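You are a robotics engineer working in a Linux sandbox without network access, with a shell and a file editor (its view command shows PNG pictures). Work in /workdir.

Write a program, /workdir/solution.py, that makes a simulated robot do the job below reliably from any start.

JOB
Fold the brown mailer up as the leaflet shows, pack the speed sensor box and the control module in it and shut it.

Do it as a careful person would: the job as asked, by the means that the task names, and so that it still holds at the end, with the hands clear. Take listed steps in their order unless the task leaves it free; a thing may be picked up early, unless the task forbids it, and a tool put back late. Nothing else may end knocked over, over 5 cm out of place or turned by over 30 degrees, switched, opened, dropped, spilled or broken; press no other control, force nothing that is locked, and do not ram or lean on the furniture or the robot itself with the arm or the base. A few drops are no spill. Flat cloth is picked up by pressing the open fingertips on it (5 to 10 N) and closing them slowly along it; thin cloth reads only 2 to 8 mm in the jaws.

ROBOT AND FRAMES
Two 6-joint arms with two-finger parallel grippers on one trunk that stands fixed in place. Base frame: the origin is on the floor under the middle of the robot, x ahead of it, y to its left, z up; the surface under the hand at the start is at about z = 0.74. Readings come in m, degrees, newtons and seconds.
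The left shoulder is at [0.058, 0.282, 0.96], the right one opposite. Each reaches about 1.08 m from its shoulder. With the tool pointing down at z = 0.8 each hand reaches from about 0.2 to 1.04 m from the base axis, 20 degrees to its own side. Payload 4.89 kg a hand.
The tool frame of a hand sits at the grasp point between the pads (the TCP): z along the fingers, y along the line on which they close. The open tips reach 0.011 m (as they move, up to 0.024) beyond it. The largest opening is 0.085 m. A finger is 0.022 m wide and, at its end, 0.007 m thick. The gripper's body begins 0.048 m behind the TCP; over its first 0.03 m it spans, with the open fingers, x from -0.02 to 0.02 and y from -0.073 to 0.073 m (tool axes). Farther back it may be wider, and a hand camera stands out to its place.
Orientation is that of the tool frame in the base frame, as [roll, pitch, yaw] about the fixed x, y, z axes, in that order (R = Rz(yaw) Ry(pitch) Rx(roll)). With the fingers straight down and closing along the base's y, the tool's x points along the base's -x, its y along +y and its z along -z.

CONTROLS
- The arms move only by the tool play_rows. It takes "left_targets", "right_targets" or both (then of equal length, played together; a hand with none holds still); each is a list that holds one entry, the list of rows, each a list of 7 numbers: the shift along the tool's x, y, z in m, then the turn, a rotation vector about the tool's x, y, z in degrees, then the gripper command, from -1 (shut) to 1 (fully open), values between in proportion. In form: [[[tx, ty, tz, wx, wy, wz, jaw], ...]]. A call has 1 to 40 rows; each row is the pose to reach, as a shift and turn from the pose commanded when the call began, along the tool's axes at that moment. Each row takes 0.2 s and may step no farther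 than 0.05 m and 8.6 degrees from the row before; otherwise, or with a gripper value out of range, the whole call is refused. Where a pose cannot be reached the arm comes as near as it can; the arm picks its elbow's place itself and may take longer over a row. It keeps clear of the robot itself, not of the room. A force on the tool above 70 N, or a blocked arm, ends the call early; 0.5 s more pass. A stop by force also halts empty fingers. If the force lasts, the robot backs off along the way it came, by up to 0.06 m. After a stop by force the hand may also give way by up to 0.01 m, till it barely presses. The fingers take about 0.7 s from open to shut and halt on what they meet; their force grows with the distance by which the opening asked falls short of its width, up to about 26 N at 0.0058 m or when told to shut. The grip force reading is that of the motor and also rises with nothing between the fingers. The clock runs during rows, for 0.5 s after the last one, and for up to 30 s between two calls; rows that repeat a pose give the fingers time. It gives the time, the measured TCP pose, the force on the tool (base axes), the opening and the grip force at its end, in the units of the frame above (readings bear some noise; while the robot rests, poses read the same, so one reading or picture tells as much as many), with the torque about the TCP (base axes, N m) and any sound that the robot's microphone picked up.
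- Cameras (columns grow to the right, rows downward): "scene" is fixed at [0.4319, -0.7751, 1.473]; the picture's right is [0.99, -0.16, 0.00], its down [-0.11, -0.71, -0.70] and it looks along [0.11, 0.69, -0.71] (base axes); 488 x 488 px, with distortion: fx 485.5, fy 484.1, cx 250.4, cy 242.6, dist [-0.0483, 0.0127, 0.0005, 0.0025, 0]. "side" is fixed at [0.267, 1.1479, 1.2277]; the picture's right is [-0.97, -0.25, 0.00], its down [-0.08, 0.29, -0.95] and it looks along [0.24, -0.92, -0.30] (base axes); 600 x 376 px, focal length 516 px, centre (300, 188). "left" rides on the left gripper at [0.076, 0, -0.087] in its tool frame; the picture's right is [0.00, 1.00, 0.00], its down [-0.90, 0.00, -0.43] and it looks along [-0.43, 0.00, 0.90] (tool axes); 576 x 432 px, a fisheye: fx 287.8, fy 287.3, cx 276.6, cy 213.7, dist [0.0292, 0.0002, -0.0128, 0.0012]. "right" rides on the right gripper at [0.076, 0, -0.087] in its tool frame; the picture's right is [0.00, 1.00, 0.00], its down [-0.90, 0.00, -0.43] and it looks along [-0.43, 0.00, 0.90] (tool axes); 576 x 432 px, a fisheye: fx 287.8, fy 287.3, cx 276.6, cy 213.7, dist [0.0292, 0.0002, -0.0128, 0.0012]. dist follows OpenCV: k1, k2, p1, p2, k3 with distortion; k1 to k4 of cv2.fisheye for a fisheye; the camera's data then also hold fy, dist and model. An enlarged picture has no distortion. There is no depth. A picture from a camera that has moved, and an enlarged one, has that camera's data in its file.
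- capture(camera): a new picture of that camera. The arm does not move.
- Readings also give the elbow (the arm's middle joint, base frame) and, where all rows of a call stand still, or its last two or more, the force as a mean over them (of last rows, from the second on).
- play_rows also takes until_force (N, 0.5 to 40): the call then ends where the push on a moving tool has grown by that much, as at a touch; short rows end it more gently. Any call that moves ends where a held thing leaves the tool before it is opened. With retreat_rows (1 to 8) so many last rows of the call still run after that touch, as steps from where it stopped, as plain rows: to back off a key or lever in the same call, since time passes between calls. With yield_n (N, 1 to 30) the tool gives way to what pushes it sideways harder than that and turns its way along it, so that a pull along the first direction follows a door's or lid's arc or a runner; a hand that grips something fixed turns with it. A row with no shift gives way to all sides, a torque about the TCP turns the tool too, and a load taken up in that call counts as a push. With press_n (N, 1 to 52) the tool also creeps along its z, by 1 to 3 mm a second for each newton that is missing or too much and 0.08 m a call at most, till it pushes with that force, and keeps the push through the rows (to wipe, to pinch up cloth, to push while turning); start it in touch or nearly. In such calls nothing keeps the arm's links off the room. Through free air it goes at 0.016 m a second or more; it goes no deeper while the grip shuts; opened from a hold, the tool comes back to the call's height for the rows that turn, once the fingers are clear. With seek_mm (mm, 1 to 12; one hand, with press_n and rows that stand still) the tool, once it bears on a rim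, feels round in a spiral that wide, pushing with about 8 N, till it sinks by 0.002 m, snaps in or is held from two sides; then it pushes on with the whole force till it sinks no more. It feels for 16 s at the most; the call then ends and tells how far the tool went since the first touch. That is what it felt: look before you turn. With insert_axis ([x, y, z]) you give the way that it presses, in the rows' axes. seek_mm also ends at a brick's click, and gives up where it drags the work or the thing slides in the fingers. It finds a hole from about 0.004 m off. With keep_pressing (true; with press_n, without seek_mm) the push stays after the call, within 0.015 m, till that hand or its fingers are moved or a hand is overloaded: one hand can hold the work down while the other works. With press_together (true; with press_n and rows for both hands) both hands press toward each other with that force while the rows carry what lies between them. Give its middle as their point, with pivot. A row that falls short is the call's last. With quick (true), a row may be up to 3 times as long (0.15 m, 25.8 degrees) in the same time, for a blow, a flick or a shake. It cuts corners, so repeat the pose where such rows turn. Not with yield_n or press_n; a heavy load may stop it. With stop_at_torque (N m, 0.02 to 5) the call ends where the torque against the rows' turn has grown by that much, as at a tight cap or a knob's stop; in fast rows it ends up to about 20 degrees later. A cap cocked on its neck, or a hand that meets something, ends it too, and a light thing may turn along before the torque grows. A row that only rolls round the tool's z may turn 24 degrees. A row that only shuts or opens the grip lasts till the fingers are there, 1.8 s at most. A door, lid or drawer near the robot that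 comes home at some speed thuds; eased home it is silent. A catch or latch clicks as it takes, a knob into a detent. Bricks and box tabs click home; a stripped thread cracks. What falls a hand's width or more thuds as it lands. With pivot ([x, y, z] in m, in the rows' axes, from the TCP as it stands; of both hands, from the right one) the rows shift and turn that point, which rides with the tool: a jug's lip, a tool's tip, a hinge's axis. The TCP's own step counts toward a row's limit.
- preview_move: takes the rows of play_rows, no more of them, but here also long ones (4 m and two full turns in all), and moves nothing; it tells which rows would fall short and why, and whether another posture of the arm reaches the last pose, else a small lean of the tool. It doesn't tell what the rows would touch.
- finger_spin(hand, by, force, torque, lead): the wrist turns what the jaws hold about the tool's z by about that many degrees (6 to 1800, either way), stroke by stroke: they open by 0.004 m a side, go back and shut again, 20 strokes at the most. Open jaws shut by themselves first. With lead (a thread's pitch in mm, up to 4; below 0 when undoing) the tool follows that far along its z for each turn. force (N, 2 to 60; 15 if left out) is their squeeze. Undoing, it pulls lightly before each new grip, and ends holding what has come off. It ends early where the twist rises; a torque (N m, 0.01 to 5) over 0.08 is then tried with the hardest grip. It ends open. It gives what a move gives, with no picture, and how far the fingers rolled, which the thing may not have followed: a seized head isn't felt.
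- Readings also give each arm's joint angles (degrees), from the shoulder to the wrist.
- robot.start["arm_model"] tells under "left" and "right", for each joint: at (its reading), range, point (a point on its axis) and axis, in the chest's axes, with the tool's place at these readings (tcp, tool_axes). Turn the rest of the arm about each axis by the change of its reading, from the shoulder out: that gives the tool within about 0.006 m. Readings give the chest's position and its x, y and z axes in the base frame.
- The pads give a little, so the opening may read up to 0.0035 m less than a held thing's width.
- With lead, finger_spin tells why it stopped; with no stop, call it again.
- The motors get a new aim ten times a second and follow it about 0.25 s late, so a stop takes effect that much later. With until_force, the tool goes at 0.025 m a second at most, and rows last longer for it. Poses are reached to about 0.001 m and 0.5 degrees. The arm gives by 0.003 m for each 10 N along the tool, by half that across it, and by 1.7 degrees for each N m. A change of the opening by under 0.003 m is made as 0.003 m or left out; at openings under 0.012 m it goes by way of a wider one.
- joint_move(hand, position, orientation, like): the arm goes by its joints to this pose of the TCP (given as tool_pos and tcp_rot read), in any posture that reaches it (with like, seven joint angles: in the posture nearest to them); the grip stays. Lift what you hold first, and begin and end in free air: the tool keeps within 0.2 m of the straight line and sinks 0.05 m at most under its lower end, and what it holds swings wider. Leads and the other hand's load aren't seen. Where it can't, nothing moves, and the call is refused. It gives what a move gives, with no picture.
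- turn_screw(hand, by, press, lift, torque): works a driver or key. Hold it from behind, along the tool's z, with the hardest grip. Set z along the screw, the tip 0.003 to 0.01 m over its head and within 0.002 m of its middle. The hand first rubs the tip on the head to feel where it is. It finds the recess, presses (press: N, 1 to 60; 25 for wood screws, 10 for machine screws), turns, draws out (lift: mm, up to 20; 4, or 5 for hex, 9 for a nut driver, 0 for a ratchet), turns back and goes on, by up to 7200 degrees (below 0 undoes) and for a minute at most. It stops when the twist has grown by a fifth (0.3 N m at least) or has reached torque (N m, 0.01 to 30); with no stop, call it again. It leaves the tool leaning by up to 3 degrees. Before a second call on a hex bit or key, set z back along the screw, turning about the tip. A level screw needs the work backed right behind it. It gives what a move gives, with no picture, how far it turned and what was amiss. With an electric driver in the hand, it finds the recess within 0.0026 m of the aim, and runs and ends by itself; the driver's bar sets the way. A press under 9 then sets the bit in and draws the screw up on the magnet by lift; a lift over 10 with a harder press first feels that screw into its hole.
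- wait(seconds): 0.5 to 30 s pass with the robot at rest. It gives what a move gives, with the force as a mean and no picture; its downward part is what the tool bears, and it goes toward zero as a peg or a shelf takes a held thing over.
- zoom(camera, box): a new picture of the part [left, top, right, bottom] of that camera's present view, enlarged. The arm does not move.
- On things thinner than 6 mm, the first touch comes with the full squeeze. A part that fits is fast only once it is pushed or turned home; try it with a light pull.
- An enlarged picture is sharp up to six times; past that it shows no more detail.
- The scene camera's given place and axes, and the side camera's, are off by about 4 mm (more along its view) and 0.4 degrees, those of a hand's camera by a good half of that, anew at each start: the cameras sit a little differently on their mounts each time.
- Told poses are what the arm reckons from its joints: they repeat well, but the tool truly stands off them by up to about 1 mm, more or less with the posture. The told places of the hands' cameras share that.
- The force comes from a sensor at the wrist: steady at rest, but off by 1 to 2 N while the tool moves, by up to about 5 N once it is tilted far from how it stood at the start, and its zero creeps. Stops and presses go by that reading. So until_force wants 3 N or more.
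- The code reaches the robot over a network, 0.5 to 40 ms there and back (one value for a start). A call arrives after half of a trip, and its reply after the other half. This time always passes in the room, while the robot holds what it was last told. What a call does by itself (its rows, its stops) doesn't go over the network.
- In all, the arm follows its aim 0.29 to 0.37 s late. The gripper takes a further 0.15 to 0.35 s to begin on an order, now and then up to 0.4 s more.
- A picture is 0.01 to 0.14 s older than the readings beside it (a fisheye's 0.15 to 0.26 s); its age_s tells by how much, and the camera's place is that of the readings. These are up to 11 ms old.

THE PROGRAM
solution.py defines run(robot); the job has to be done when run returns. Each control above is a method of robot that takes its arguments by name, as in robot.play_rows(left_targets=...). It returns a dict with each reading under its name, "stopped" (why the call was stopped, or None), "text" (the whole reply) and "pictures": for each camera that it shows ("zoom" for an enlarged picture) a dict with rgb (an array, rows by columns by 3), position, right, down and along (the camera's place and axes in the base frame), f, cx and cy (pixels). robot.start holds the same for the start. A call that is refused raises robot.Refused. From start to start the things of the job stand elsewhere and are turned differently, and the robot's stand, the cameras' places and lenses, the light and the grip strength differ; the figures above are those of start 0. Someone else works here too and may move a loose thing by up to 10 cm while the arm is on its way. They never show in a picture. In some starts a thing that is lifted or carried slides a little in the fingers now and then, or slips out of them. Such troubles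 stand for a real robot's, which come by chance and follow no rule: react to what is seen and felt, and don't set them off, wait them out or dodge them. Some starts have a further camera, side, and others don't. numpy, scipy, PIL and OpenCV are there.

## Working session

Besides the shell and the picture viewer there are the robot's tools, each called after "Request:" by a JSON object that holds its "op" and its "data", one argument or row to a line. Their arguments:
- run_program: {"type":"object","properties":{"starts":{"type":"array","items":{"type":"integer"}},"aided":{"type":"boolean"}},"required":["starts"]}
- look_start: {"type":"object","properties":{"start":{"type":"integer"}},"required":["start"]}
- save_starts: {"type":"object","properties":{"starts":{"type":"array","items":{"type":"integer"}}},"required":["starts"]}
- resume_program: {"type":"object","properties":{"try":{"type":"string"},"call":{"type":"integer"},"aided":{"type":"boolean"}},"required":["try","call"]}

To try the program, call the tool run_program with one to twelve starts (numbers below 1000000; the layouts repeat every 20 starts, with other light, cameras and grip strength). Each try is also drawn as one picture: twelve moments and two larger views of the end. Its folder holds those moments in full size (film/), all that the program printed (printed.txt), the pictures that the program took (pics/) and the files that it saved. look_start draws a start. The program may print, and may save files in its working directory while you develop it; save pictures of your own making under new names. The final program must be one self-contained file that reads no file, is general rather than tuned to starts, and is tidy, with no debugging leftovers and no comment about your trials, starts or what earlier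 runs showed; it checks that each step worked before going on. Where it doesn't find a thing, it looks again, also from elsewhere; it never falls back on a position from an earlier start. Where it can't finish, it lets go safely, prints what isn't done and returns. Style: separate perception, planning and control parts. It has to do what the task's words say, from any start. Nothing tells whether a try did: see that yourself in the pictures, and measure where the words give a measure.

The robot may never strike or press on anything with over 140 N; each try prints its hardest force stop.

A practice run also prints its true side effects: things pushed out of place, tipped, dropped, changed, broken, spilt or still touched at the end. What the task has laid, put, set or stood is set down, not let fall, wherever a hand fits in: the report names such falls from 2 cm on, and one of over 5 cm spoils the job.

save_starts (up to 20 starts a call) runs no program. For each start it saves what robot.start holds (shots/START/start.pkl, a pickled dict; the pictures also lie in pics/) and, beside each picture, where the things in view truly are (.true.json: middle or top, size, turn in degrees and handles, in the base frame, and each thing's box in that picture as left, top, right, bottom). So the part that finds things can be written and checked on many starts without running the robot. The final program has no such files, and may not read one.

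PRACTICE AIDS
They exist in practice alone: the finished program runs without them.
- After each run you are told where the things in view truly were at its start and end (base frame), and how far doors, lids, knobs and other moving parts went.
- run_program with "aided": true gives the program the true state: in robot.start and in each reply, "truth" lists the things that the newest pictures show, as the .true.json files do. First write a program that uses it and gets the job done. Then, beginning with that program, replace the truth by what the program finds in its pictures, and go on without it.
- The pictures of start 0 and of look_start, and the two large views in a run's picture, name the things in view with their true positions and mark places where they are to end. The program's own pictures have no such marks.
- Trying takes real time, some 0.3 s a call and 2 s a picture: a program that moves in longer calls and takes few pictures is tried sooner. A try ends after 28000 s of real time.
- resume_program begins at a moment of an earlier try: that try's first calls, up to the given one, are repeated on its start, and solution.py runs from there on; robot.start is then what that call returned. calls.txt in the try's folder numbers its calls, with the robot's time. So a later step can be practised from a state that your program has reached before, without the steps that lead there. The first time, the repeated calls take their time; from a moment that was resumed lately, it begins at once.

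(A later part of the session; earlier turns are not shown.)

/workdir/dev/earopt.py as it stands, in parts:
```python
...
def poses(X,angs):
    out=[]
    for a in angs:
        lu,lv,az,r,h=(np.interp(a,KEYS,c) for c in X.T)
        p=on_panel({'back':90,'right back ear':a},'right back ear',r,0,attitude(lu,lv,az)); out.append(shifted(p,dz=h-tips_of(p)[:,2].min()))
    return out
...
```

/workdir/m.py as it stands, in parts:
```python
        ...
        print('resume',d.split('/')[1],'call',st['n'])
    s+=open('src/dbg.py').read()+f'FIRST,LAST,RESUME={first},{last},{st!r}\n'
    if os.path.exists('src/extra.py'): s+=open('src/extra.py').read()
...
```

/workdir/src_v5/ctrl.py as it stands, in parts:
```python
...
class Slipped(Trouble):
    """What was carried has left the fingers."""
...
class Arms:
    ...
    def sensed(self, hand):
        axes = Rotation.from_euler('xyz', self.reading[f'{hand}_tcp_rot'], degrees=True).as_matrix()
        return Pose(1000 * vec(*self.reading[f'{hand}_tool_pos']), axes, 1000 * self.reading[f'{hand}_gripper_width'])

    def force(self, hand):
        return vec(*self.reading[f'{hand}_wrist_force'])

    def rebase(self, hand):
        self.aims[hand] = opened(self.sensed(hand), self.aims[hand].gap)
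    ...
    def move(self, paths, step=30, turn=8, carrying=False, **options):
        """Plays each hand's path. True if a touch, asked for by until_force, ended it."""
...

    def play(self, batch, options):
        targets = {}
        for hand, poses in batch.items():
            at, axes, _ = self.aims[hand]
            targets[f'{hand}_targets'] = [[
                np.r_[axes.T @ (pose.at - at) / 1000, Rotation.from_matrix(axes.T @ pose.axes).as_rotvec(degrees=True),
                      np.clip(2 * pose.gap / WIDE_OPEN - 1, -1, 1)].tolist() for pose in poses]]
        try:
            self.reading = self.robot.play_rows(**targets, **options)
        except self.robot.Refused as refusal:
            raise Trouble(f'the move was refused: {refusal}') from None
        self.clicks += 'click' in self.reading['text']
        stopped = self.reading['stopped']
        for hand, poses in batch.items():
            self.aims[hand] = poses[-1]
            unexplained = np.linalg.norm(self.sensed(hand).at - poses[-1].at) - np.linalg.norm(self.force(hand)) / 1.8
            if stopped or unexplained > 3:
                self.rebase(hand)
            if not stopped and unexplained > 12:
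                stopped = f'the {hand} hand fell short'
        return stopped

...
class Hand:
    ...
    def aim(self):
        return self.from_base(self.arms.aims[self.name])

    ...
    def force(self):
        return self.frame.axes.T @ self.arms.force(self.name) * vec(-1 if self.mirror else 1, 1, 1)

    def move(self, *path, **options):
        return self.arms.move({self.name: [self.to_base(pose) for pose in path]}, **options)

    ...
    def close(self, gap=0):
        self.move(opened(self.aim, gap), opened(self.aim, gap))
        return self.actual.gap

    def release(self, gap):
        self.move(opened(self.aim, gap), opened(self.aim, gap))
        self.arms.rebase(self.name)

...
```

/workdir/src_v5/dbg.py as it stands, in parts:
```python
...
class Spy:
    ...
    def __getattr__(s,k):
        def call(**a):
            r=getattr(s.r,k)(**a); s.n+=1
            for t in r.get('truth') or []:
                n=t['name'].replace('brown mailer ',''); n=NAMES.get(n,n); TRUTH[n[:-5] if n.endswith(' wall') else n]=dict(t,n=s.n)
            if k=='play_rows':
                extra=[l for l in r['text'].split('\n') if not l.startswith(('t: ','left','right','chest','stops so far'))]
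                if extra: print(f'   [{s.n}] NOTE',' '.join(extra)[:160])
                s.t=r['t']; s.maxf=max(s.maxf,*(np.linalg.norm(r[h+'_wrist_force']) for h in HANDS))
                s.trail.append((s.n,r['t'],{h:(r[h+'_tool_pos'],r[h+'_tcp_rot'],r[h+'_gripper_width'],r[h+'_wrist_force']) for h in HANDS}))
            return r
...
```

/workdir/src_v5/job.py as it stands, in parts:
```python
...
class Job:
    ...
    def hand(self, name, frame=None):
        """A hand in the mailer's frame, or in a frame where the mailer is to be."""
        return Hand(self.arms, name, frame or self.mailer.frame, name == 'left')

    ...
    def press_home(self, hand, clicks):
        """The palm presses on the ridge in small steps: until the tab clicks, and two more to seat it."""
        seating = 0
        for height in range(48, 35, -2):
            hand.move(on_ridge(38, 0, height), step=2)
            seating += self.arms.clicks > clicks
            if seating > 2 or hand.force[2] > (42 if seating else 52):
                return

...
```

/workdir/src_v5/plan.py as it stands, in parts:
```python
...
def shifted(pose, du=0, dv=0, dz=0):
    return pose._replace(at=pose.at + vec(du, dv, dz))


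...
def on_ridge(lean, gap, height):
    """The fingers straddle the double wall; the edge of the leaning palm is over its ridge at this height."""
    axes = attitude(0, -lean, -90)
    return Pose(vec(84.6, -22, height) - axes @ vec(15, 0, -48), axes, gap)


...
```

```bash
cd /workdir && python - <<'EOF'
c=open('src/ctrl.py').read()
c=c.replace('''    def force(self, hand):
        return vec(*self.reading[f'{hand}_wrist_force'])
''','''    def force(self, hand):
        """The force on a tool: its mean, if the last rows stood still."""
        return vec(*self.reading.get(f'{hand}_mean force', self.reading[f'{hand}_wrist_force']))
''')
c=c.replace('''    def play(self, batch, options):
        targets = {}
''','''    def play(self, batch, options):
        """One call. A hand that ends farther from its aim than its load explains has fallen short of it."""
        targets, loads = {}, {hand: np.linalg.norm(self.force(hand)) for hand in batch}
''')
c=c.replace('''            unexplained = np.linalg.norm(self.sensed(hand).at - poses[-1].at) - np.linalg.norm(self.force(hand)) / 1.8
''','''            load = max(loads[hand], np.linalg.norm(self.force(hand)))
            unexplained = np.linalg.norm(self.sensed(hand).at - poses[-1].at) - load / 1.5
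''')
open('src/ctrl.py','w').write(c)
j=open('src/job.py').read()
j=j.replace('''            hand.move(on_ridge(38, 0, height), step=2)
            seating += self.arms.clicks > clicks
            if seating > 2 or hand.force[2] > (42 if seating else 52):''','''            hand.move(*[on_ridge(38, 0, height)] * 3, step=2)
            seating += self.arms.clicks > clicks
            if seating > 2 or hand.force[2] > (44 if seating else 52):''')
open('src/job.py','w').write(j)
d=open('src/dbg.py').read()
d=d.replace("r[h+'_gripper_width'],r[h+'_wrist_force'])","r[h+'_gripper_width'],r.get(h+'_mean force',r[h+'_wrist_force']))")
open('src/dbg.py','w').write(d)
EOF
grep -n "14 pack\|15 pack" -A0 runs/059_start37/log.txt; sed -n '/14 pack/,/15 pack/p' runs/059_start37/log.txt | cut -c1-140; python dev/trail.py 59 37 341 362 right
cat > src/extra.py <<'EOF'

DROP=80
_pi=Job.put_in
def _p(self,hand,item,inside,above,beside):
    if hasattr(self,'dropped'): return _pi(self,hand,item,inside,above,beside)
    self.dropped=1
    low = shifted(beside, dz=hand.aim.at[2] - beside.at[2])
    hand.move(low, beside, shifted(above,du=DROP), step=25)
    hand.release(item.width+4); hand.close(item.width-5)
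    raise Slipped('x')
Job.put_in=_p
EOF
./m.py 59_37 14 15
```

```text
44:14 pack the speed sensor  t=667 F=3
--
51:15 pack the control modul t=732 F=3
14 pack the speed sensor  t=667 F=3
   [338] NOTE stopped in row 8 (right hand): the held thing left the tool; the commanded pose is now the measured one
The control module slipped from the fingers.
Trouble while trying to pack the control module: the control module is not in the mailer.
  [347] look at [0.8 0.7] 0.5 mis 0.002 err [1.4 0.7] -0.2
  [355] edge 457.0 at [0.8 0.7] 0.5 mis 0.003 err [1.4 0.7] -0.2
  [372] look at [0.9 0.7] 0.4 mis 0.000 err [1.6 0.7] -0.3
15 pack the control modul t=732 F=3
342 687.5 | r [527.8  -0.8 153.8] w=85.1 F=[ 0.2  1.2 -0.3]
343 689.0 | r [527.9  -0.9 173.8] w=85.1 F=[ 0.4  1.8 -0.9]
344 690.2 | r [527.5  -1.1 233.8] w=85.1 F=[ 0.8  1.6 -0.9]
345 694.2 | r [ 635.5 -210.4  276.4] w=85.1 F=[ 0.6  2.3 -0.2]
348 697.2 | r [ 636.4 -449.5  136.7] w=85.1 F=[0.1 0.4 0.5]
350 700.4 | r [ 527.  -218.2  257.7] w=85.1 F=[ 0.1  1.  -0.9]
353 702.5 | r [ 575.8 -220.9  282.9] w=85.1 F=[-0.4  1.5 -0.7]
356 709.8 | r [ 527.4 -137.5  136.4] w=85.1 F=[1.1 1.4 0.4]
358 711.2 | r [ 527.9 -137.6   61.5] w=75.9 F=[ 0.   1.8 -0.5]
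359 713.2 | r [ 527.6 -137.6   26.9] w=75.9 F=[ 0.1  1.8 -0.1]
360 715.5 | r [ 527.5 -137.7   27. ] w=50.2 F=[0.  2.  0.3]
361 716.5 | r [ 527.6 -137.8   38.5] w=50.2 F=[ 0.3  1.4 -1.7]
362 717.7 | r [ 528.7 -191.8   38.6] w=50.2 F=[ 0.   1.5 -1.7]
resume 059_start37 call 312
```

Request:
{"op": "resume_program", "data": {
  "try": "059_start37",
  "call": 312,
  "aided": true
}}

```text
start 37: the program ran to its end; ended at 819 s after 92 calls; force stops 0; side effects: wj sensor was dropped, not set down; speed sensor box was let fall 15 cm into its place; picture: runs/061_start37/film.png
truly, at the start (base frame, m): brown mailer middle [0.665, 0.009, 0.741], turned 59.0 degrees; speed sensor box middle [0.668, 0.227, 0.749], turned -56.0 degrees; brown mailer inside top [0.662, 0.011, 0.743], turned 59.0 degrees; control module middle [0.639, -0.448, 0.749], turned 168.0 degrees; brown mailer right lid wing middle [0.579, 0.178, 0.741], turned to 0.0 degrees (shut 90.0, open 0.0); brown mailer lid middle [0.527, 0.093, 0.741], turned to -0.0 degrees (shut 90.0, open 0.0); brown mailer right back ear middle [0.653, 0.143, 0.741], turned to 0.0 degrees (shut 90.0, open 0.0); brown mailer back wall middle [0.595, 0.052, 0.741], turned to -0.0 degrees (shut 90.0, open 0.0); brown mailer tuck flap middle [0.462, 0.133, 0.741], turned to -0.0 degrees (shut 90.0, open 0.0); brown mailer right outer wall middle [0.727, 0.11, 0.741], turned to -0.0 degrees (shut 90.0, open 0.0); brown mailer right wall top middle [0.744, 0.139, 0.741], turned to -0.0 degrees (shut 90.0, open 0.0); brown mailer left lid wing middle [0.476, 0.009, 0.741], turned to 0.0 degrees (shut 90.0, open 0.0); brown mailer right inner wall middle [0.761, 0.167, 0.741], turned to -0.0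 degrees (shut 90.0, open 0.0); brown mailer left back ear middle [0.541, -0.041, 0.741], turned to 0.0 degrees (shut 90.0, open 0.0); brown mailer right front ear middle [0.789, 0.059, 0.741], turned to -0.0 degrees (shut 90.0, open 0.0); brown mailer front wall middle [0.735, -0.033, 0.741], turned to 0.0 degrees (shut 90.0, open 0.0)
truly, at the end (base frame, m): brown mailer middle [0.532, 0.002, 0.741], turned -90.0 degrees; speed sensor box middle [0.527, 0.026, 0.793], turned -154.0 degrees; brown mailer inside top [0.536, 0.002, 0.743], turned -90.0 degrees; control module middle [0.639, -0.448, 0.749], turned 168.0 degrees; brown mailer tuck flap middle [0.653, 0.002, 0.903], turned to 32.1 degrees (shut 90.0, open 0.0); brown mailer left lid wing middle [0.616, 0.101, 0.84], turned to 0.1 degrees (shut 90.0, open 0.0); brown mailer right lid wing middle [0.617, -0.097, 0.84], turned to 0.1 degrees (shut 90.0, open 0.0); brown mailer lid middle [0.617, 0.002, 0.839], turned to -39.8 degrees (shut 90.0, open 0.0); brown mailer right wall top middle [0.532, -0.083, 0.802], turned to 82.4 degrees (shut 90.0, open 0.0); brown mailer left wall top middle [0.532, 0.087, 0.802], turned to 86.6 degrees (shut 90.0, open 0.0); brown mailer left back ear middle [0.561, 0.087, 0.77], turned to 89.4 degrees (shut 90.0, open 0.0); brown mailer right back ear middle [0.562, -0.083, 0.77], turned to 89.4 degrees (shut 90.0, open 0.0); brown mailer left outer wall middle [0.532, 0.09, 0.772], turned to 89.5 degrees (shut 90.0, open 0.0); brown mailer right outer wall middle [0.532, -0.087, 0.772], turned to 89.6 degrees (shut 90.0, open 0.0); brown mailer right inner wall middle [0.532, -0.08, 0.773], turned to 96.8 degrees (shut 90.0, open 0.0); brown mailer left inner wall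 middle [0.532, 0.083, 0.773], turned to 92.7 degrees (shut 90.0, open 0.0)
truly, parts that move: brown mailer right lid wing turns from 90 (shut) to 0 (open) degrees: 0 at the start, 0 to 0.1 on the way, 0.1 at the end; brown mailer lid turns from 90 (shut) to 0 (open) degrees: -0 at the start, -78.9 to 11 on the way, -39.8 at the end; brown mailer right back ear turns from 90 (shut) to 0 (open) degrees: 0 at the start, -51.8 to 154.2 on the way, 89.4 at the end; brown mailer back wall turns from 90 (shut) to 0 (open) degrees: -0 at the start, -0 to 155.5 on the way, 89.2 at the end; brown mailer tuck flap turns from 90 (shut) to 0 (open) degrees: -0 at the start, -0 to 58 on the way, 32.1 at the end; brown mailer right outer wall turns from 90 (shut) to 0 (open) degrees: -0 at the start, -0 to 90.5 on the way, 89.6 at the end; brown mailer right wall top turns from 90 (shut) to 0 (open) degrees: -0 at the start, -0 to 83.8 on the way, 82.4 at the end; brown mailer left lid wing turns from 90 (shut) to 0 (open) degrees: 0 at the start, 0 to 0.1 on the way, 0.1 at the end
The speed sensor box slipped from the fingers.
Trouble while trying to pack the speed sensor box: the speed sensor box is not in the mailer.
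Trouble while trying to pack the speed sensor box: not everything is in sight.
Trouble while trying to pack the speed sensor box: not everything is in sight.
Trouble while trying to pack the speed sensor box: not everything is in sight.
Trouble while trying to pack the speed sensor box: not everything is in sight.
Trouble while trying to pack the speed sensor box: not everything is in sight.
Not done: pack the speed sensor box.
```

```bash
cd /workdir; ls; ls src src_v5; wc -l src/*.py; diff -r src src_v5 | head -120
```

```text
__pycache__
b.sh
dev
m.py
mont.py
pics
runs
shots
solution.py
src
src_v1
src_v2
src_v3
src_v4
src_v5
start0
tr.py
v
src:
ctrl.py
dbg.py
extra.py
head.py
job.py
plan.py
see.py

src_v5:
ctrl.py
dbg.py
head.py
job.py
plan.py
see.py
  187 src/ctrl.py
   74 src/dbg.py
   11 src/extra.py
  147 src/head.py
  533 src/job.py
  356 src/plan.py
  306 src/see.py
 1614 total
diff -r src/ctrl.py src_v5/ctrl.py
58,59c58
<         """The force on a tool: its mean, if the last rows stood still."""
<         return vec(*self.reading.get(f'{hand}_mean force', self.reading[f'{hand}_wrist_force']))
---
>         return vec(*self.reading[f'{hand}_wrist_force'])
92,93c91
<         """One call. A hand that ends farther from its aim than its load explains has fallen short of it."""
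<         targets, loads = {}, {hand: np.linalg.norm(self.force(hand)) for hand in batch}
---
>         targets = {}
107,108c105
<             load = max(loads[hand], np.linalg.norm(self.force(hand)))
<             unexplained = np.linalg.norm(self.sensed(hand).at - poses[-1].at) - load / 1.5
---
>             unexplained = np.linalg.norm(self.sensed(hand).at - poses[-1].at) - np.linalg.norm(self.force(hand)) / 1.8
diff -r src/dbg.py src_v5/dbg.py
23c23
<                 s.trail.append((s.n,r['t'],{h:(r[h+'_tool_pos'],r[h+'_tcp_rot'],r[h+'_gripper_width'],r.get(h+'_mean force',r[h+'_wrist_force'])) for h in HANDS}))
---
>                 s.trail.append((s.n,r['t'],{h:(r[h+'_tool_pos'],r[h+'_tcp_rot'],r[h+'_gripper_width'],r[h+'_wrist_force']) for h in HANDS}))
Only in src: extra.py
diff -r src/job.py src_v5/job.py
403c403
<             hand.move(*[on_ridge(38, 0, height)] * 3, step=2)
---
>             hand.move(on_ridge(38, 0, height), step=2)
405c405
<             if seating > 2 or hand.force[2] > (44 if seating else 52):
---
>             if seating > 2 or hand.force[2] > (42 if seating else 52):
```

```bash
cd /workdir; cat src/job.py
```

```text
# ======================================================================================
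# The job
# ======================================================================================

SURVEYS = (((500, 220, 28), (500, 220, 0)), ((560, 400, 20), (600, 140, -10)))
OVER_FOLD = 160
SQUARE_WING = 93


class Unfinished(Exception):
    """A step failed for good."""


def expect(condition, complaint):
    if not condition:
        raise Trouble(complaint)


class Job:
    def __init__(self, robot):
        self.arms = Arms(robot)
        self.height = TABLE_HEIGHT
        self.edge = self.station = self.mailer = None
        self.places, self.views, self.unsettled, self.packed = {}, [], {}, []
        self.doubt = self.retries = 0

    def agenda(self):
        """(what, how, arguments) in the leaflet's order."""
        return [
            ('find the mailer and the things to pack', self.survey),
            ("lay the blank straight at the table's edge", self.place_blank),
            ('measure the cameras against the blank', self.calibrate),
            ('raise the tuck flap off the table', self.pry, 'tuck', 'right'),
            *((f'raise the {side} inner wall off the table', self.pry, 'inner', side) for side in ('right', 'left')),
            ('raise the lid off the table', self.lift_lid),
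            ('fold the front wall up', self.fold_front),
            ('fold the back wall up', self.fold_back),
            *((f'fold the {side} ears in', self.fold_ears, side) for side in ('right', 'left')),
            *((f'roll the {side} side wall and lock its tab', self.lock_side, side) for side in HANDS),
            ('bend the lid back', self.bend_lid_back),
            *((f'pack the {item.name}', self.pack, item) for item in ITEMS),
            ('fold the wings and the tuck flap', self.fold_lid_flaps),
            ('set the wings square', self.square_wings),
            ('shut the lid', self.shut),
        ]

    # ---- Hands and eyes

    def hand(self, name, frame=None):
        """A hand in the mailer's frame, or in a frame where the mailer is to be."""
        return Hand(self.arms, name, frame or self.mailer.frame, name == 'left')

    def free_hand(self, name):
        """A hand in the table's frame."""
        return Hand(self.arms, name, Frame(UP * self.height, 0), False)

    def stand(self, pose):
        """The hands go to a pose at the station and to its mirror image."""
        self.arms.fly({name: self.hand(name, self.station).to_base(pose) for name in HANDS}, self.height + CRUISE)

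    def views_from(self, pose):
        self.stand(pose)
        return [self.arms.view(name) for name in HANDS]

    def look(self, expected=None):
        """Both hands stand back and the model is fitted afresh, with the creases that were worked on."""
        self.views = self.views_from(watch_pose())
        guess = Mailer(self.mailer.frame, {**self.mailer.angles, **(expected or {})})
        mailer = recognise_mailer(guess, self.views, self.unsettled)
        self.doubt = misfit(mailer, self.views)
        expect(self.doubt < 0.1, 'the mailer does not look as it should')
        self.mailer, self.unsettled = mailer, {}
        return mailer.angles

    def confirm(self, hand):
        """Before hand touches the mailer, the other hand checks that it still lies where it did."""
        expect(misfit(self.mailer, [self.arms.view(OTHER[hand.name])]) < self.doubt + 0.04, 'the mailer has been moved')

    def hold(self, name, pose, force):
        hand = self.hand(name)
        hand.fly(shifted(pose, dz=50))
        self.confirm(hand)
        hand.press(pose, force)
        return hand

    def pinch_front(self, name, station):
        """Takes the front wall and slides the mailer to station, where the other hand looks how it came to lie."""
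        hand, pose = self.hand(name), pinch_on_front(48 if self.packed else 32)
        hand.fly(backed(pose, 70))
        self.confirm(hand)
        hand.move(pose, step=12)
        expect(1 < hand.close() < 6, 'the front wall is not between the fingers')
        self.station = station
        self.unsettled = {'front': (60, 100), 'back': (35, 100)}
        self.mailer = Mailer(self.mailer.frame, {**self.mailer.angles, 'front': 90})
        if not lies_at(self.mailer.frame, station, 2):
            hand = self.hand(name, station)
            hand.move(opened(pose, 0), step=10, turn=3, carrying=True)
            self.mailer = Mailer(station, self.mailer.angles)
            self.hand(OTHER[name], station).fly(watch_pose())
        views = [self.arms.view(OTHER[name])]
        self.mailer = fit_folds(self.mailer, views, {'back': self.unsettled['back']})
        expect(misfit(self.mailer, views) < self.doubt + 0.04, 'the mailer did not follow the fingers')
        return hand

    def hold_tray(self, name):
        return self.pinch_front(name, station_for_tray(self.edge, self.height))

    @staticmethod
    def let_go(hand):
        hand.release(44)
        hand.move(backed(hand.aim, 80), step=20)

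    def bring(self, station, slack):
        """If the mailer lies off station, it is slid there by its front wall."""
        if not lies_at(self.mailer.frame, station, slack):
            self.let_go(self.pinch_front('left', station))
            self.look()

    def retreat(self):
        """Each hand that is near the table lets go and draws back along its fingers."""
        for name in HANDS:
            hand = self.free_hand(name)
            if hand.actual.at[2] < 220:
                if hand.actual.gap > 1:
                    hand.release(min(WIDE_OPEN, hand.actual.gap + 12))
                try:
                    hand.move(backed(hand.aim, 20), step=5)
                    hand.move(backed(hand.aim, 60), step=20)
                except Trouble:
                    hand.move(shifted(hand.aim, 0.1 * (500 - hand.aim.at[0]), dz=60), step=10)

    # ---- Finding things and making room

    def survey(self):
        views = []
        for poses in SURVEYS:
            for pose in poses:
                self.arms.fly({name: self.free_hand(name).to_base(survey_pose(name, *pose)) for name in HANDS},
                              self.height + CRUISE)
                views += [self.arms.view(name) for name in HANDS]
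            self.edge = self.edge or find_table_edge(views, self.height)
            if self.edge is None:
                continue
            self.station = self.station or station_at_edge(self.edge, self.height)
            middle = vec(self.edge + 180, 0, self.height)
            for item in ITEMS:
                if item not in self.packed:
                    self.places[item] = find_item_on_table(item, views, self.edge, self.height)
            if self.mailer is None:
                blank = fit_mailer(search_mailer(Mailer(Frame(middle, 0), {}), views, 260, np.arange(0, 360, 4)), views)
                self.mailer = blank if misfit(blank, views) < 0.1 else None
            if self.mailer and all(self.places.values()):
                self.views = views
                return
        raise Trouble('not everything is in sight')

    def place_blank(self, slack=1):
        for _ in range(10):
            route = blank_route(self.mailer.frame, self.station, self.edge)
            in_the_way = [item for item in ITEMS if is_in_the_way(self.places[item].origin, route)]
            if in_the_way:
                self.park(in_the_way[0], route)
            elif lies_at(self.mailer.frame, self.station, slack):
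                return
            else:
                self.drag(route)
        raise Trouble('the blank does not come to its place')

    def drag(self, route):
        paths, end = drag_paths(route, self.edge)
        self.stand(watch_pose())
        for name in HANDS:
            hand = self.free_hand(name)
            hand.fly(shifted(paths[name][0], dz=50))
            if name == HANDS[0]:
                self.confirm(hand)
            depth = hand.press(paths[name][0], 10)
            paths[name] = [hand.to_base(shifted(pose, dz=-depth)) for pose in paths[name]]
        self.arms.move(paths, step=15)
        self.arms.move({name: [shifted(path[-1], dz=height) for height in (4, 8, 12, 40)] for name, path in paths.items()})
        self.mailer = Mailer(end, self.mailer.angles)
        self.look()

    def calibrate(self):
        views = [view for pose in (*calibration_poses(), watch_pose()) for view in self.views_from(pose)]
        self.mailer = fit_mailer(self.mailer, views, mounts=self.arms.mounts)
        expect(misfit(self.mailer, views) < 0.02, 'the pictures of the blank disagree')

    # ---- The items

    def pick(self, item):
        """Takes an item from the table, after a close look, and lifts it just clear."""
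        for _ in range(4):
            if self.places[item] is None:
                self.survey()
            place = self.places[item]
            hand = self.free_hand('left' if place.origin[1] > 0 else 'right')
            easy = -135 * SIDE[hand.name]
            grip = over_item(place.origin - UP * self.height, easy + wrapped(place.yaw - easy, 180), item.width)
            if np.linalg.norm((hand.aim.at - grip.at)[:2]) < 15 and hand.aim.at[2] < 160:
                break
            hand.fly(opened(shifted(grip, dz=110), WIDE_OPEN))
            self.places[item] = find_item(item, [self.arms.view(hand.name)], place.origin, 120)
        else:
            raise Trouble(f'the {item.name} does not keep its place')
        grip = opened(grip, item.width + 26)
        hand.move(shifted(grip, dz=35))
        expect(not hand.move(grip, step=5, until_force=8), f'the fingers met something beside the {item.name}')
        expect(abs(hand.close(item.width - 5) - item.width) < 3.5, f'the {item.name} is not in the fingers')
        hand.move(shifted(hand.aim, dz=12), step=6, carrying=True)
        return hand

    def park(self, item, route):
        spots = [spot for spot in parking_places(self.places[item].origin, route, self.edge)
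                 if is_bare_table(self.views, vec(*spot[:2], self.height), 55)]
        spot = (spots or parking_places(self.places[item].origin, route, self.edge))[0]
        hand = self.pick(item)
        hand.move(hand.aim._replace(at=vec(*spot[:2], hand.aim.at[2])), step=20, carrying=True)
        self.set_down(hand, item)

    def set_down(self, hand, item):
        hand.move(shifted(hand.aim, dz=-12), step=4, until_force=5)
        spot = vec(*hand.to_base(hand.aim).at[:2], self.height + item.height)
        hand.release(item.width + 26)
        hand.move(opened(shifted(hand.aim, dz=110), WIDE_OPEN))
        self.places[item] = find_item(item, [self.arms.view(hand.name)], spot, 120)
        expect(self.places[item], f'the {item.name} is not where it was set down')
        hand.move(shifted(hand.aim, dz=CRUISE - hand.aim.at[2]))

    def pack(self, item):
        self.bring(station_for_tray(self.edge, self.height), 8)
        top = CARD + sum(other.height for other in self.packed) + item.height
        hand = self.hand(self.pick(item).name)
        inside, above, beside = packing_poses(item, top)
        try:
            self.put_in(hand, item, inside, above, beside)
        except Slipped:
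            print(f'The {item.name} slipped from the fingers.')
            hand.move(shifted(hand.aim, dz=40), step=10)
        hand.fly(opened(shifted(above, dz=55), WIDE_OPEN), 0 if abs(hand.aim.at[0]) < 20 else CRUISE)
        found = find_item(item, [self.arms.view(hand.name)], self.mailer.frame.to_base(UP * top), 45)
        expect(found, f'the {item.name} is not in the mailer')
        self.packed.append(item)
        self.look()

    def put_in(self, hand, item, inside, above, beside):
        """Carries the item low to the mailer and over its side. If it can't go in, it is set down beside it."""
        low = shifted(beside, dz=hand.aim.at[2] - beside.at[2])
        hand.move(low, step=25, carrying=True)
        try:
            self.confirm(hand)
        except Trouble:
            self.set_down(hand, item)
            raise
        hand.move(beside, above, step=25, carrying=True)
        hand.move(inside, step=5, until_force=10, carrying=True)
        if hand.actual.at[2] > inside.at[2] + 12:
            hand.move(above, beside, low, step=20, carrying=True)
            self.set_down(hand, item)
            raise Trouble(f'the {item.name} does not go in')
        hand.release(item.width + 5)
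        hand.move(opened(above, item.width + 5), step=20)

    # ---- Folding

    def pry(self, flap, side):
        name = flap if flap == 'tuck' else f'{side} inner'
        if self.mailer.angles.get(name, 0) > 14:
            return
        self.place_blank(slack=2.5)
        holder = self.hold(OTHER[side], HOLD_ON_LID if flap == 'tuck' else HOLD_ON_FAR_WALL, 30)
        hand, out = self.hand(side), crease({}, FLAPS[flap][0])[1]
        first, squeeze = max(self.mailer.angles.get(name, 0), 0), min(7.5 + 1.5 * self.retries, 11)
        beside = on_flap_edge(flap, 0, -8)
        aside = shifted(beside, 120, -60, 80) if flap == 'tuck' else shifted(beside, dz=80)
        hand.fly(aside, 90)
        hand.move(shifted(beside, dz=30))
        hand.move(shifted(beside, dz=3.5), step=9)
        hand.move(shifted(beside, dz=-2.3), step=0.8)
        table = hand.actual.at[2] - beside.at[2]
        hand.move(*(shifted(on_flap_edge(flap, 0, depth), dz=table - 2.3) for depth in (-8, 6)), step=1.5)
        found = hand.actual.at - on_flap_edge(flap, first, 0).at
        self.unsettled = {name: (0, 60)}
        hand.move(*(shifted(on_flap_edge(flap, angle, squeeze), *(found - UP * np.interp(angle - first, [0, 5], [2.5, 0])))
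                    for angle in steps(first, 60 if flap == 'tuck' else 65, 5)))
        hand.move(*(shifted(hand.aim, *(out + 0.3 * UP) * distance) for distance in (5, 10, 20, 30)), aside)
        holder.lift_off()
        expect(self.look({name: 25})[name] > 14, 'the flap stayed down')

    def lift_lid(self):
        if self.mailer.angles.get('back', 0) > 35:
            return
        self.place_blank(slack=2.5)
        holder, hand = self.hold('left', HOLD_FOR_LIFT, 34), self.hand('right')
        path = lid_lift_path(108)
        first = path[0][1]
        hand.fly(shifted(first, du=25, dz=25))
        hand.move(shifted(first, du=22, dz=3), shifted(first, du=18), step=5)
        self.unsettled = {'back': (0, 90), 'lid': (-10, 50), 'tuck': (10, 70)}
        hand.move(*(pose for _, pose in path), step=15)
        hand.move(*(pose for angle, pose in path[::-1] if angle >= 45))
        hand.move(shifted(hand.aim, 90, 20, 10))
        holder.lift_off()
        expect(self.look({'back': 50, 'lid': 3, 'tuck': 31})['back'] > 35, 'the lid stayed down')

    @staticmethod
    def over_fold(hand, name, pose_at):
        """From 140 degrees on, pushes until the wall, felt by the fingertips, is bent far enough to rest upright."""
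        told = 140
        for _ in range(6):
            lacking = OVER_FOLD - wall_angle_at(name, opened(hand.actual, 0))
            if lacking < 1.5 or told >= 185:
                break
            further = min(told + min(15, 1.1 * lacking), 185)
            hand.move(*map(pose_at, steps(told, further, 1.5)[1:]))
            told = further
        hand.move(*map(pose_at, steps(told, 108, 5)))
        return lacking < 8

    def fold_front(self):
        first = self.mailer.angles.get('front', 0) - 15
        if first < 0:
            self.place_blank(slack=2)
        elif first > 50:
            self.bring(self.station, 3)
        holder, hand, first = self.hold('left', HOLD_ON_BASE, 42), self.hand('right'), max(first, 0)
        hand.fly(shifted(on_front(first), dv=-10, dz=30))
        hand.move(shifted(on_front(first), dv=-8), on_front(first), step=5)
        self.unsettled = {'front': (0, 120), 'left front ear': (-60, 10), 'right front ear': (-60, 10)}
        hand.move(*map(on_front, steps(first, 140, 4)))
        bent = self.over_fold(hand, 'front', on_front)
        hand.move(*map(on_front, steps(108, 75, 5)))
        hand.move(shifted(hand.aim, dv=-10, dz=60))
        holder.lift_off()
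        angles = self.look({'front': 85, 'left front ear': -30, 'right front ear': -30})
        expect(bent and angles['front'] > 65, 'the front wall does not stay up')

    def fold_back(self):
        self.bring(station_for_back(self.edge, self.height), 2)
        holder, hand = self.hold('left', HOLD_ON_SIDE_FLAP, 44), self.hand('right')
        first = min(self.mailer.angles['back'] - 8, 75)
        hand.fly(shifted(on_back(first), 220, 30, 20))
        hand.move(shifted(on_back(first), 60, 40, 10), on_back(first))
        self.unsettled = {'back': (40, 120), 'front': (60, 100), 'left back ear': (-60, 10), 'right back ear': (-60, 10)}
        hand.move(*map(on_back, np.r_[steps(first, 88, 4), steps(90, 108, 2), steps(112, 140, 4)]))
        bent = self.over_fold(hand, 'back', on_back)
        hand.move(shifted(hand.aim, dv=70, dz=10))
        holder.lift_off()
        angles = self.look({'back': 88, 'lid': 0, 'left back ear': -27, 'right back ear': -27})
        expect(bent and angles['back'] > 68, 'the back wall does not stay up')

    def fold_ears(self, side):
        holder, hand = self.hold_tray(OTHER[side]), self.hand(side)
        names = [f'{side} back ear', f'{side} front ear']
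        self.unsettled.update({name: (-40, 100) for name in names})
        for wall, last, entry in (('back', 165, (70, 20, 35)), ('front', 160, (0, -10, 40))):
            path = ear_path(wall, last)
            hand.fly(shifted(path[0][1], *entry), 190)
            hand.move(path[0][1], step=15)
            expect(not hand.move(*(pose for _, pose in path), until_force=9), 'an ear jams')
            hand.move(*(pose for angle, pose in path[::-1] if angle > 62))
            hand.move(backed(hand.aim, 70))
        self.let_go(holder)
        angles = self.look({'back': 78, 'front': 86, **dict.fromkeys(names, 82)})
        expect(min(angles[name] for name in names) > 55, 'an ear still stands out')

    def stand_back_wall(self, hand):
        first = self.mailer.angles['back'] - 15
        hand.fly(shifted(behind_lid(first), du=150))
        hand.move(*map(behind_lid, steps(first, 98, 5)))
        hand.move(behind_lid(78), shifted(behind_lid(78), du=150))

    def lock_side(self, side):
        if self.mailer.angles.get(f'{side} outer', 0) > 82:
            return
        holder, hand = self.hold_tray(OTHER[side]), self.hand(side)
        if self.mailer.angles['back'] < 84:
            self.stand_back_wall(hand)
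        path, clicks = side_path(), self.arms.clicks
        hand.fly(shifted(path[0], du=20, dz=40), 170)
        hand.move(shifted(path[0], du=15, dz=6), step=15)
        hand.move(path[0], step=5)
        self.unsettled.update({f'{side} outer': (0, 95), f'{side} top': (0, 100), f'{side} inner': (10, 110)})
        hand.move(*path, step=15)
        hand.move(on_ridge(28, 15, 82), on_ridge(38, 13, 70), step=8, turn=5)
        hand.move(on_ridge(38, 13, 54), step=3)
        hand.close()
        self.press_home(hand, clicks)
        hand.move(on_ridge(38, 0, 62), step=4)
        hand.release(30)
        hand.move(backed(hand.aim, 90))
        self.let_go(holder)
        locked = {name: angle for name, angle in TRAY.items() if name.startswith(side)}
        expect(self.look({'back': 88, 'front': 90, **locked})[f'{side} outer'] > 82, 'the side wall sprang open')

    def press_home(self, hand, clicks):
        """The palm presses on the ridge in small steps: until the tab clicks, and two more to seat it."""
        seating = 0
        for height in range(48, 35, -2):
            hand.move(*[on_ridge(38, 0, height)] * 3, step=2)
            seating += self.arms.clicks > clicks
            if seating > 2 or hand.force[2] > (44 if seating else 52):
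                return

    def bend_lid_back(self):
        holder, hand = self.hold_tray('left'), self.hand('right')
        first = self.mailer.angles['back'] - 90 + self.mailer.angles['lid'] + 10
        hand.fly(shifted(before_lid(first), du=110, dz=20))
        self.unsettled = {'lid': (-70, 20)}
        hand.move(*map(before_lid, steps(first, -86, 6)))
        hand.move(*map(before_lid, steps(-80, -25, 8)))
        hand.move(shifted(hand.aim, du=110, dz=20))
        self.let_go(holder)
        expect(self.look({**TRAY, 'lid': -41})['lid'] < -25, 'the lid is still over the box')

    def fold_lid_flaps(self):
        """One hand holds the lid while the other folds a wing, then they swap. A half-folded wing gives no hold."""
        self.bring(station_for_tray(self.edge, self.height), 4)
        lid, wings = self.mailer.angles['lid'], {name: self.mailer.angles.get(f'{name} wing', 0) for name in HANDS}
        hands = {name: self.hand(name) for name in sorted(HANDS, key=lambda name: 25 < wings[name] < 88)}
        holder, folder = hands.values()
        flat, start = wings[holder.name] <= 25, on_wing(lid, -20, 0)
        holder.fly(backed(across_lid(lid, 44) if flat else on_wing(lid, 50, 48), 100))
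        self.confirm(holder)
        folder.fly(backed(start, 70))
        self.unsettled = {'lid': (-70, 0), 'tuck': (20, 100), 'left wing': (0, 130), 'right wing': (0, 130)}
        if flat:
            holder.move(across_lid(lid, 44), step=15)
            expect(1 < holder.close() < 12, 'the lid is not between the fingers')
        else:
            self.squeeze_wing(holder, lid)
        self.raise_wing(folder, lid)
        self.squeeze_wing(folder, lid)
        if flat:
            holder.release(44)
            holder.move(backed(holder.aim, 85), backed(start, 60))
            self.raise_wing(holder, lid)
            self.squeeze_wing(holder, lid)
        self.leave_wing(hands['right'], lid)
        self.bend_tuck(hands['right'], lid)
        self.leave_wing(hands['left'], lid)
        angles = self.look({'tuck': 59, 'left wing': 103, 'right wing': 103})
        expect(min(angles['left wing'], angles['right wing']) > 88 and angles['tuck'] > 45, 'a flap of the lid sprang back')

    @staticmethod
    def raise_wing(hand, lid):
        """With shut fingers, since an open fingertip curls in when its back is loaded."""
        hand.move(on_wing(lid, -20, 0), step=20)
        hand.move(*(on_wing(lid, angle, 0) for angle in np.r_[steps(-20, 115, 8), steps(105, 50, 12)]))

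    @staticmethod
    def squeeze_wing(hand, lid):
        hand.move(*[on_wing(lid, 50, 48)] * 3, step=15)
        hand.move(*(on_wing(lid, angle, 48) for angle in steps(50, 150, 7)))
        expect(hand.actual.gap < 28, 'the wing is wedged between the fingers')
        hand.move(across_lid(lid, 6, 1.5), across_lid(lid, 0, 1.5), step=4)
        expect(2 < hand.actual.gap < 12, 'the wing does not lie against the lid')

    @staticmethod
    def leave_wing(hand, lid):
        path = [on_wing(lid, angle, 48) for angle in steps(150, 72, 8)]
        hand.release(path[0].gap)
        hand.move(*path)
        hand.move(backed(hand.aim, 80))

    @staticmethod
    def bend_tuck(hand, lid):
        hand.fly(backed(on_tuck(lid, 5), 40), 220)
        hand.move(*(on_tuck(lid, angle) for angle in np.r_[steps(5, 122, 7), steps(115, 40, 10)]))
        hand.move(shifted(hand.aim, du=100, dz=30))

    def square_wings(self):
        """Both hands ease the over-folded wings outward at once, so that their pushes cancel."""
        lid, hands = self.mailer.angles['lid'], [self.hand(name) for name in HANDS]
        first = inside_wing(lid, 120)
        self.arms.fly({hand.name: hand.to_base(backed(first, 60)) for hand in hands}, self.height + CRUISE)
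        self.unsettled = {'lid': (-70, 0), 'left wing': (60, 120), 'right wing': (60, 120)}
        for path, step in (([first], 15), ([inside_wing(lid, SQUARE_WING)] * 2, 3), ([first, backed(first, 60)], 15)):
            self.arms.move({hand.name: list(map(hand.to_base, path)) for hand in hands}, step=step)
        angles = self.look({'left wing': 94, 'right wing': 94})
        expect(min(angles['left wing'], angles['right wing']) > 78, 'a wing stands out')

    def shut(self):
        self.bring(station_for_tray(self.edge, self.height), 8)
        holder, hand = self.hold('left', hold_on_side_wall(), 30), self.hand('right')
        path = shut_path(self.mailer.angles['lid'] - 17)
        hand.fly(shifted(path[0], dz=70))
        hand.move(path[0], step=20)
        self.unsettled = {'lid': (-40, 95), 'tuck': (40, 110)}
        hand.move(*path[1:16])
        expect(holder.force[2] > 12, 'the mailer slid from under the fingers')
        hand.move(*path[16:], step=12, turn=4)
        hand.move(shifted(path[-1], dz=-4), step=2)
        hand.move(shifted(path[-1], dz=70), step=10)
        holder.lift_off()
        angles = self.look({'lid': 91, 'tuck': 88})
        expect(angles['lid'] > 85 and angles['tuck'] > 78, 'the lid is not shut')

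    # ---- The whole

    def attempt(self, what, how, *arguments):
        """Does a step; after trouble the hands draw back, look again and try it anew."""
        for self.retries in range(6):
            try:
                if self.retries:
                    self.retreat()
                    if self.mailer:
                        self.look()
                return how(*arguments)
            except Trouble as trouble:
                print(f'Trouble while trying to {what}: {trouble}.')
        raise Unfinished

    def run(self):
        remaining = self.agenda()
        try:
            while remaining:
                self.attempt(*remaining[0])
                remaining.pop(0)
            print('The mailer is folded, packed and shut.')
        except Unfinished:
            try:
                self.retreat()
            except Trouble as trouble:
                print(f'The hands could not draw back fully: {trouble}.')
            print('Not done: ' + '; '.join(what for what, *_ in remaining) + '.')


def run(robot):
    Job(robot).run()
```

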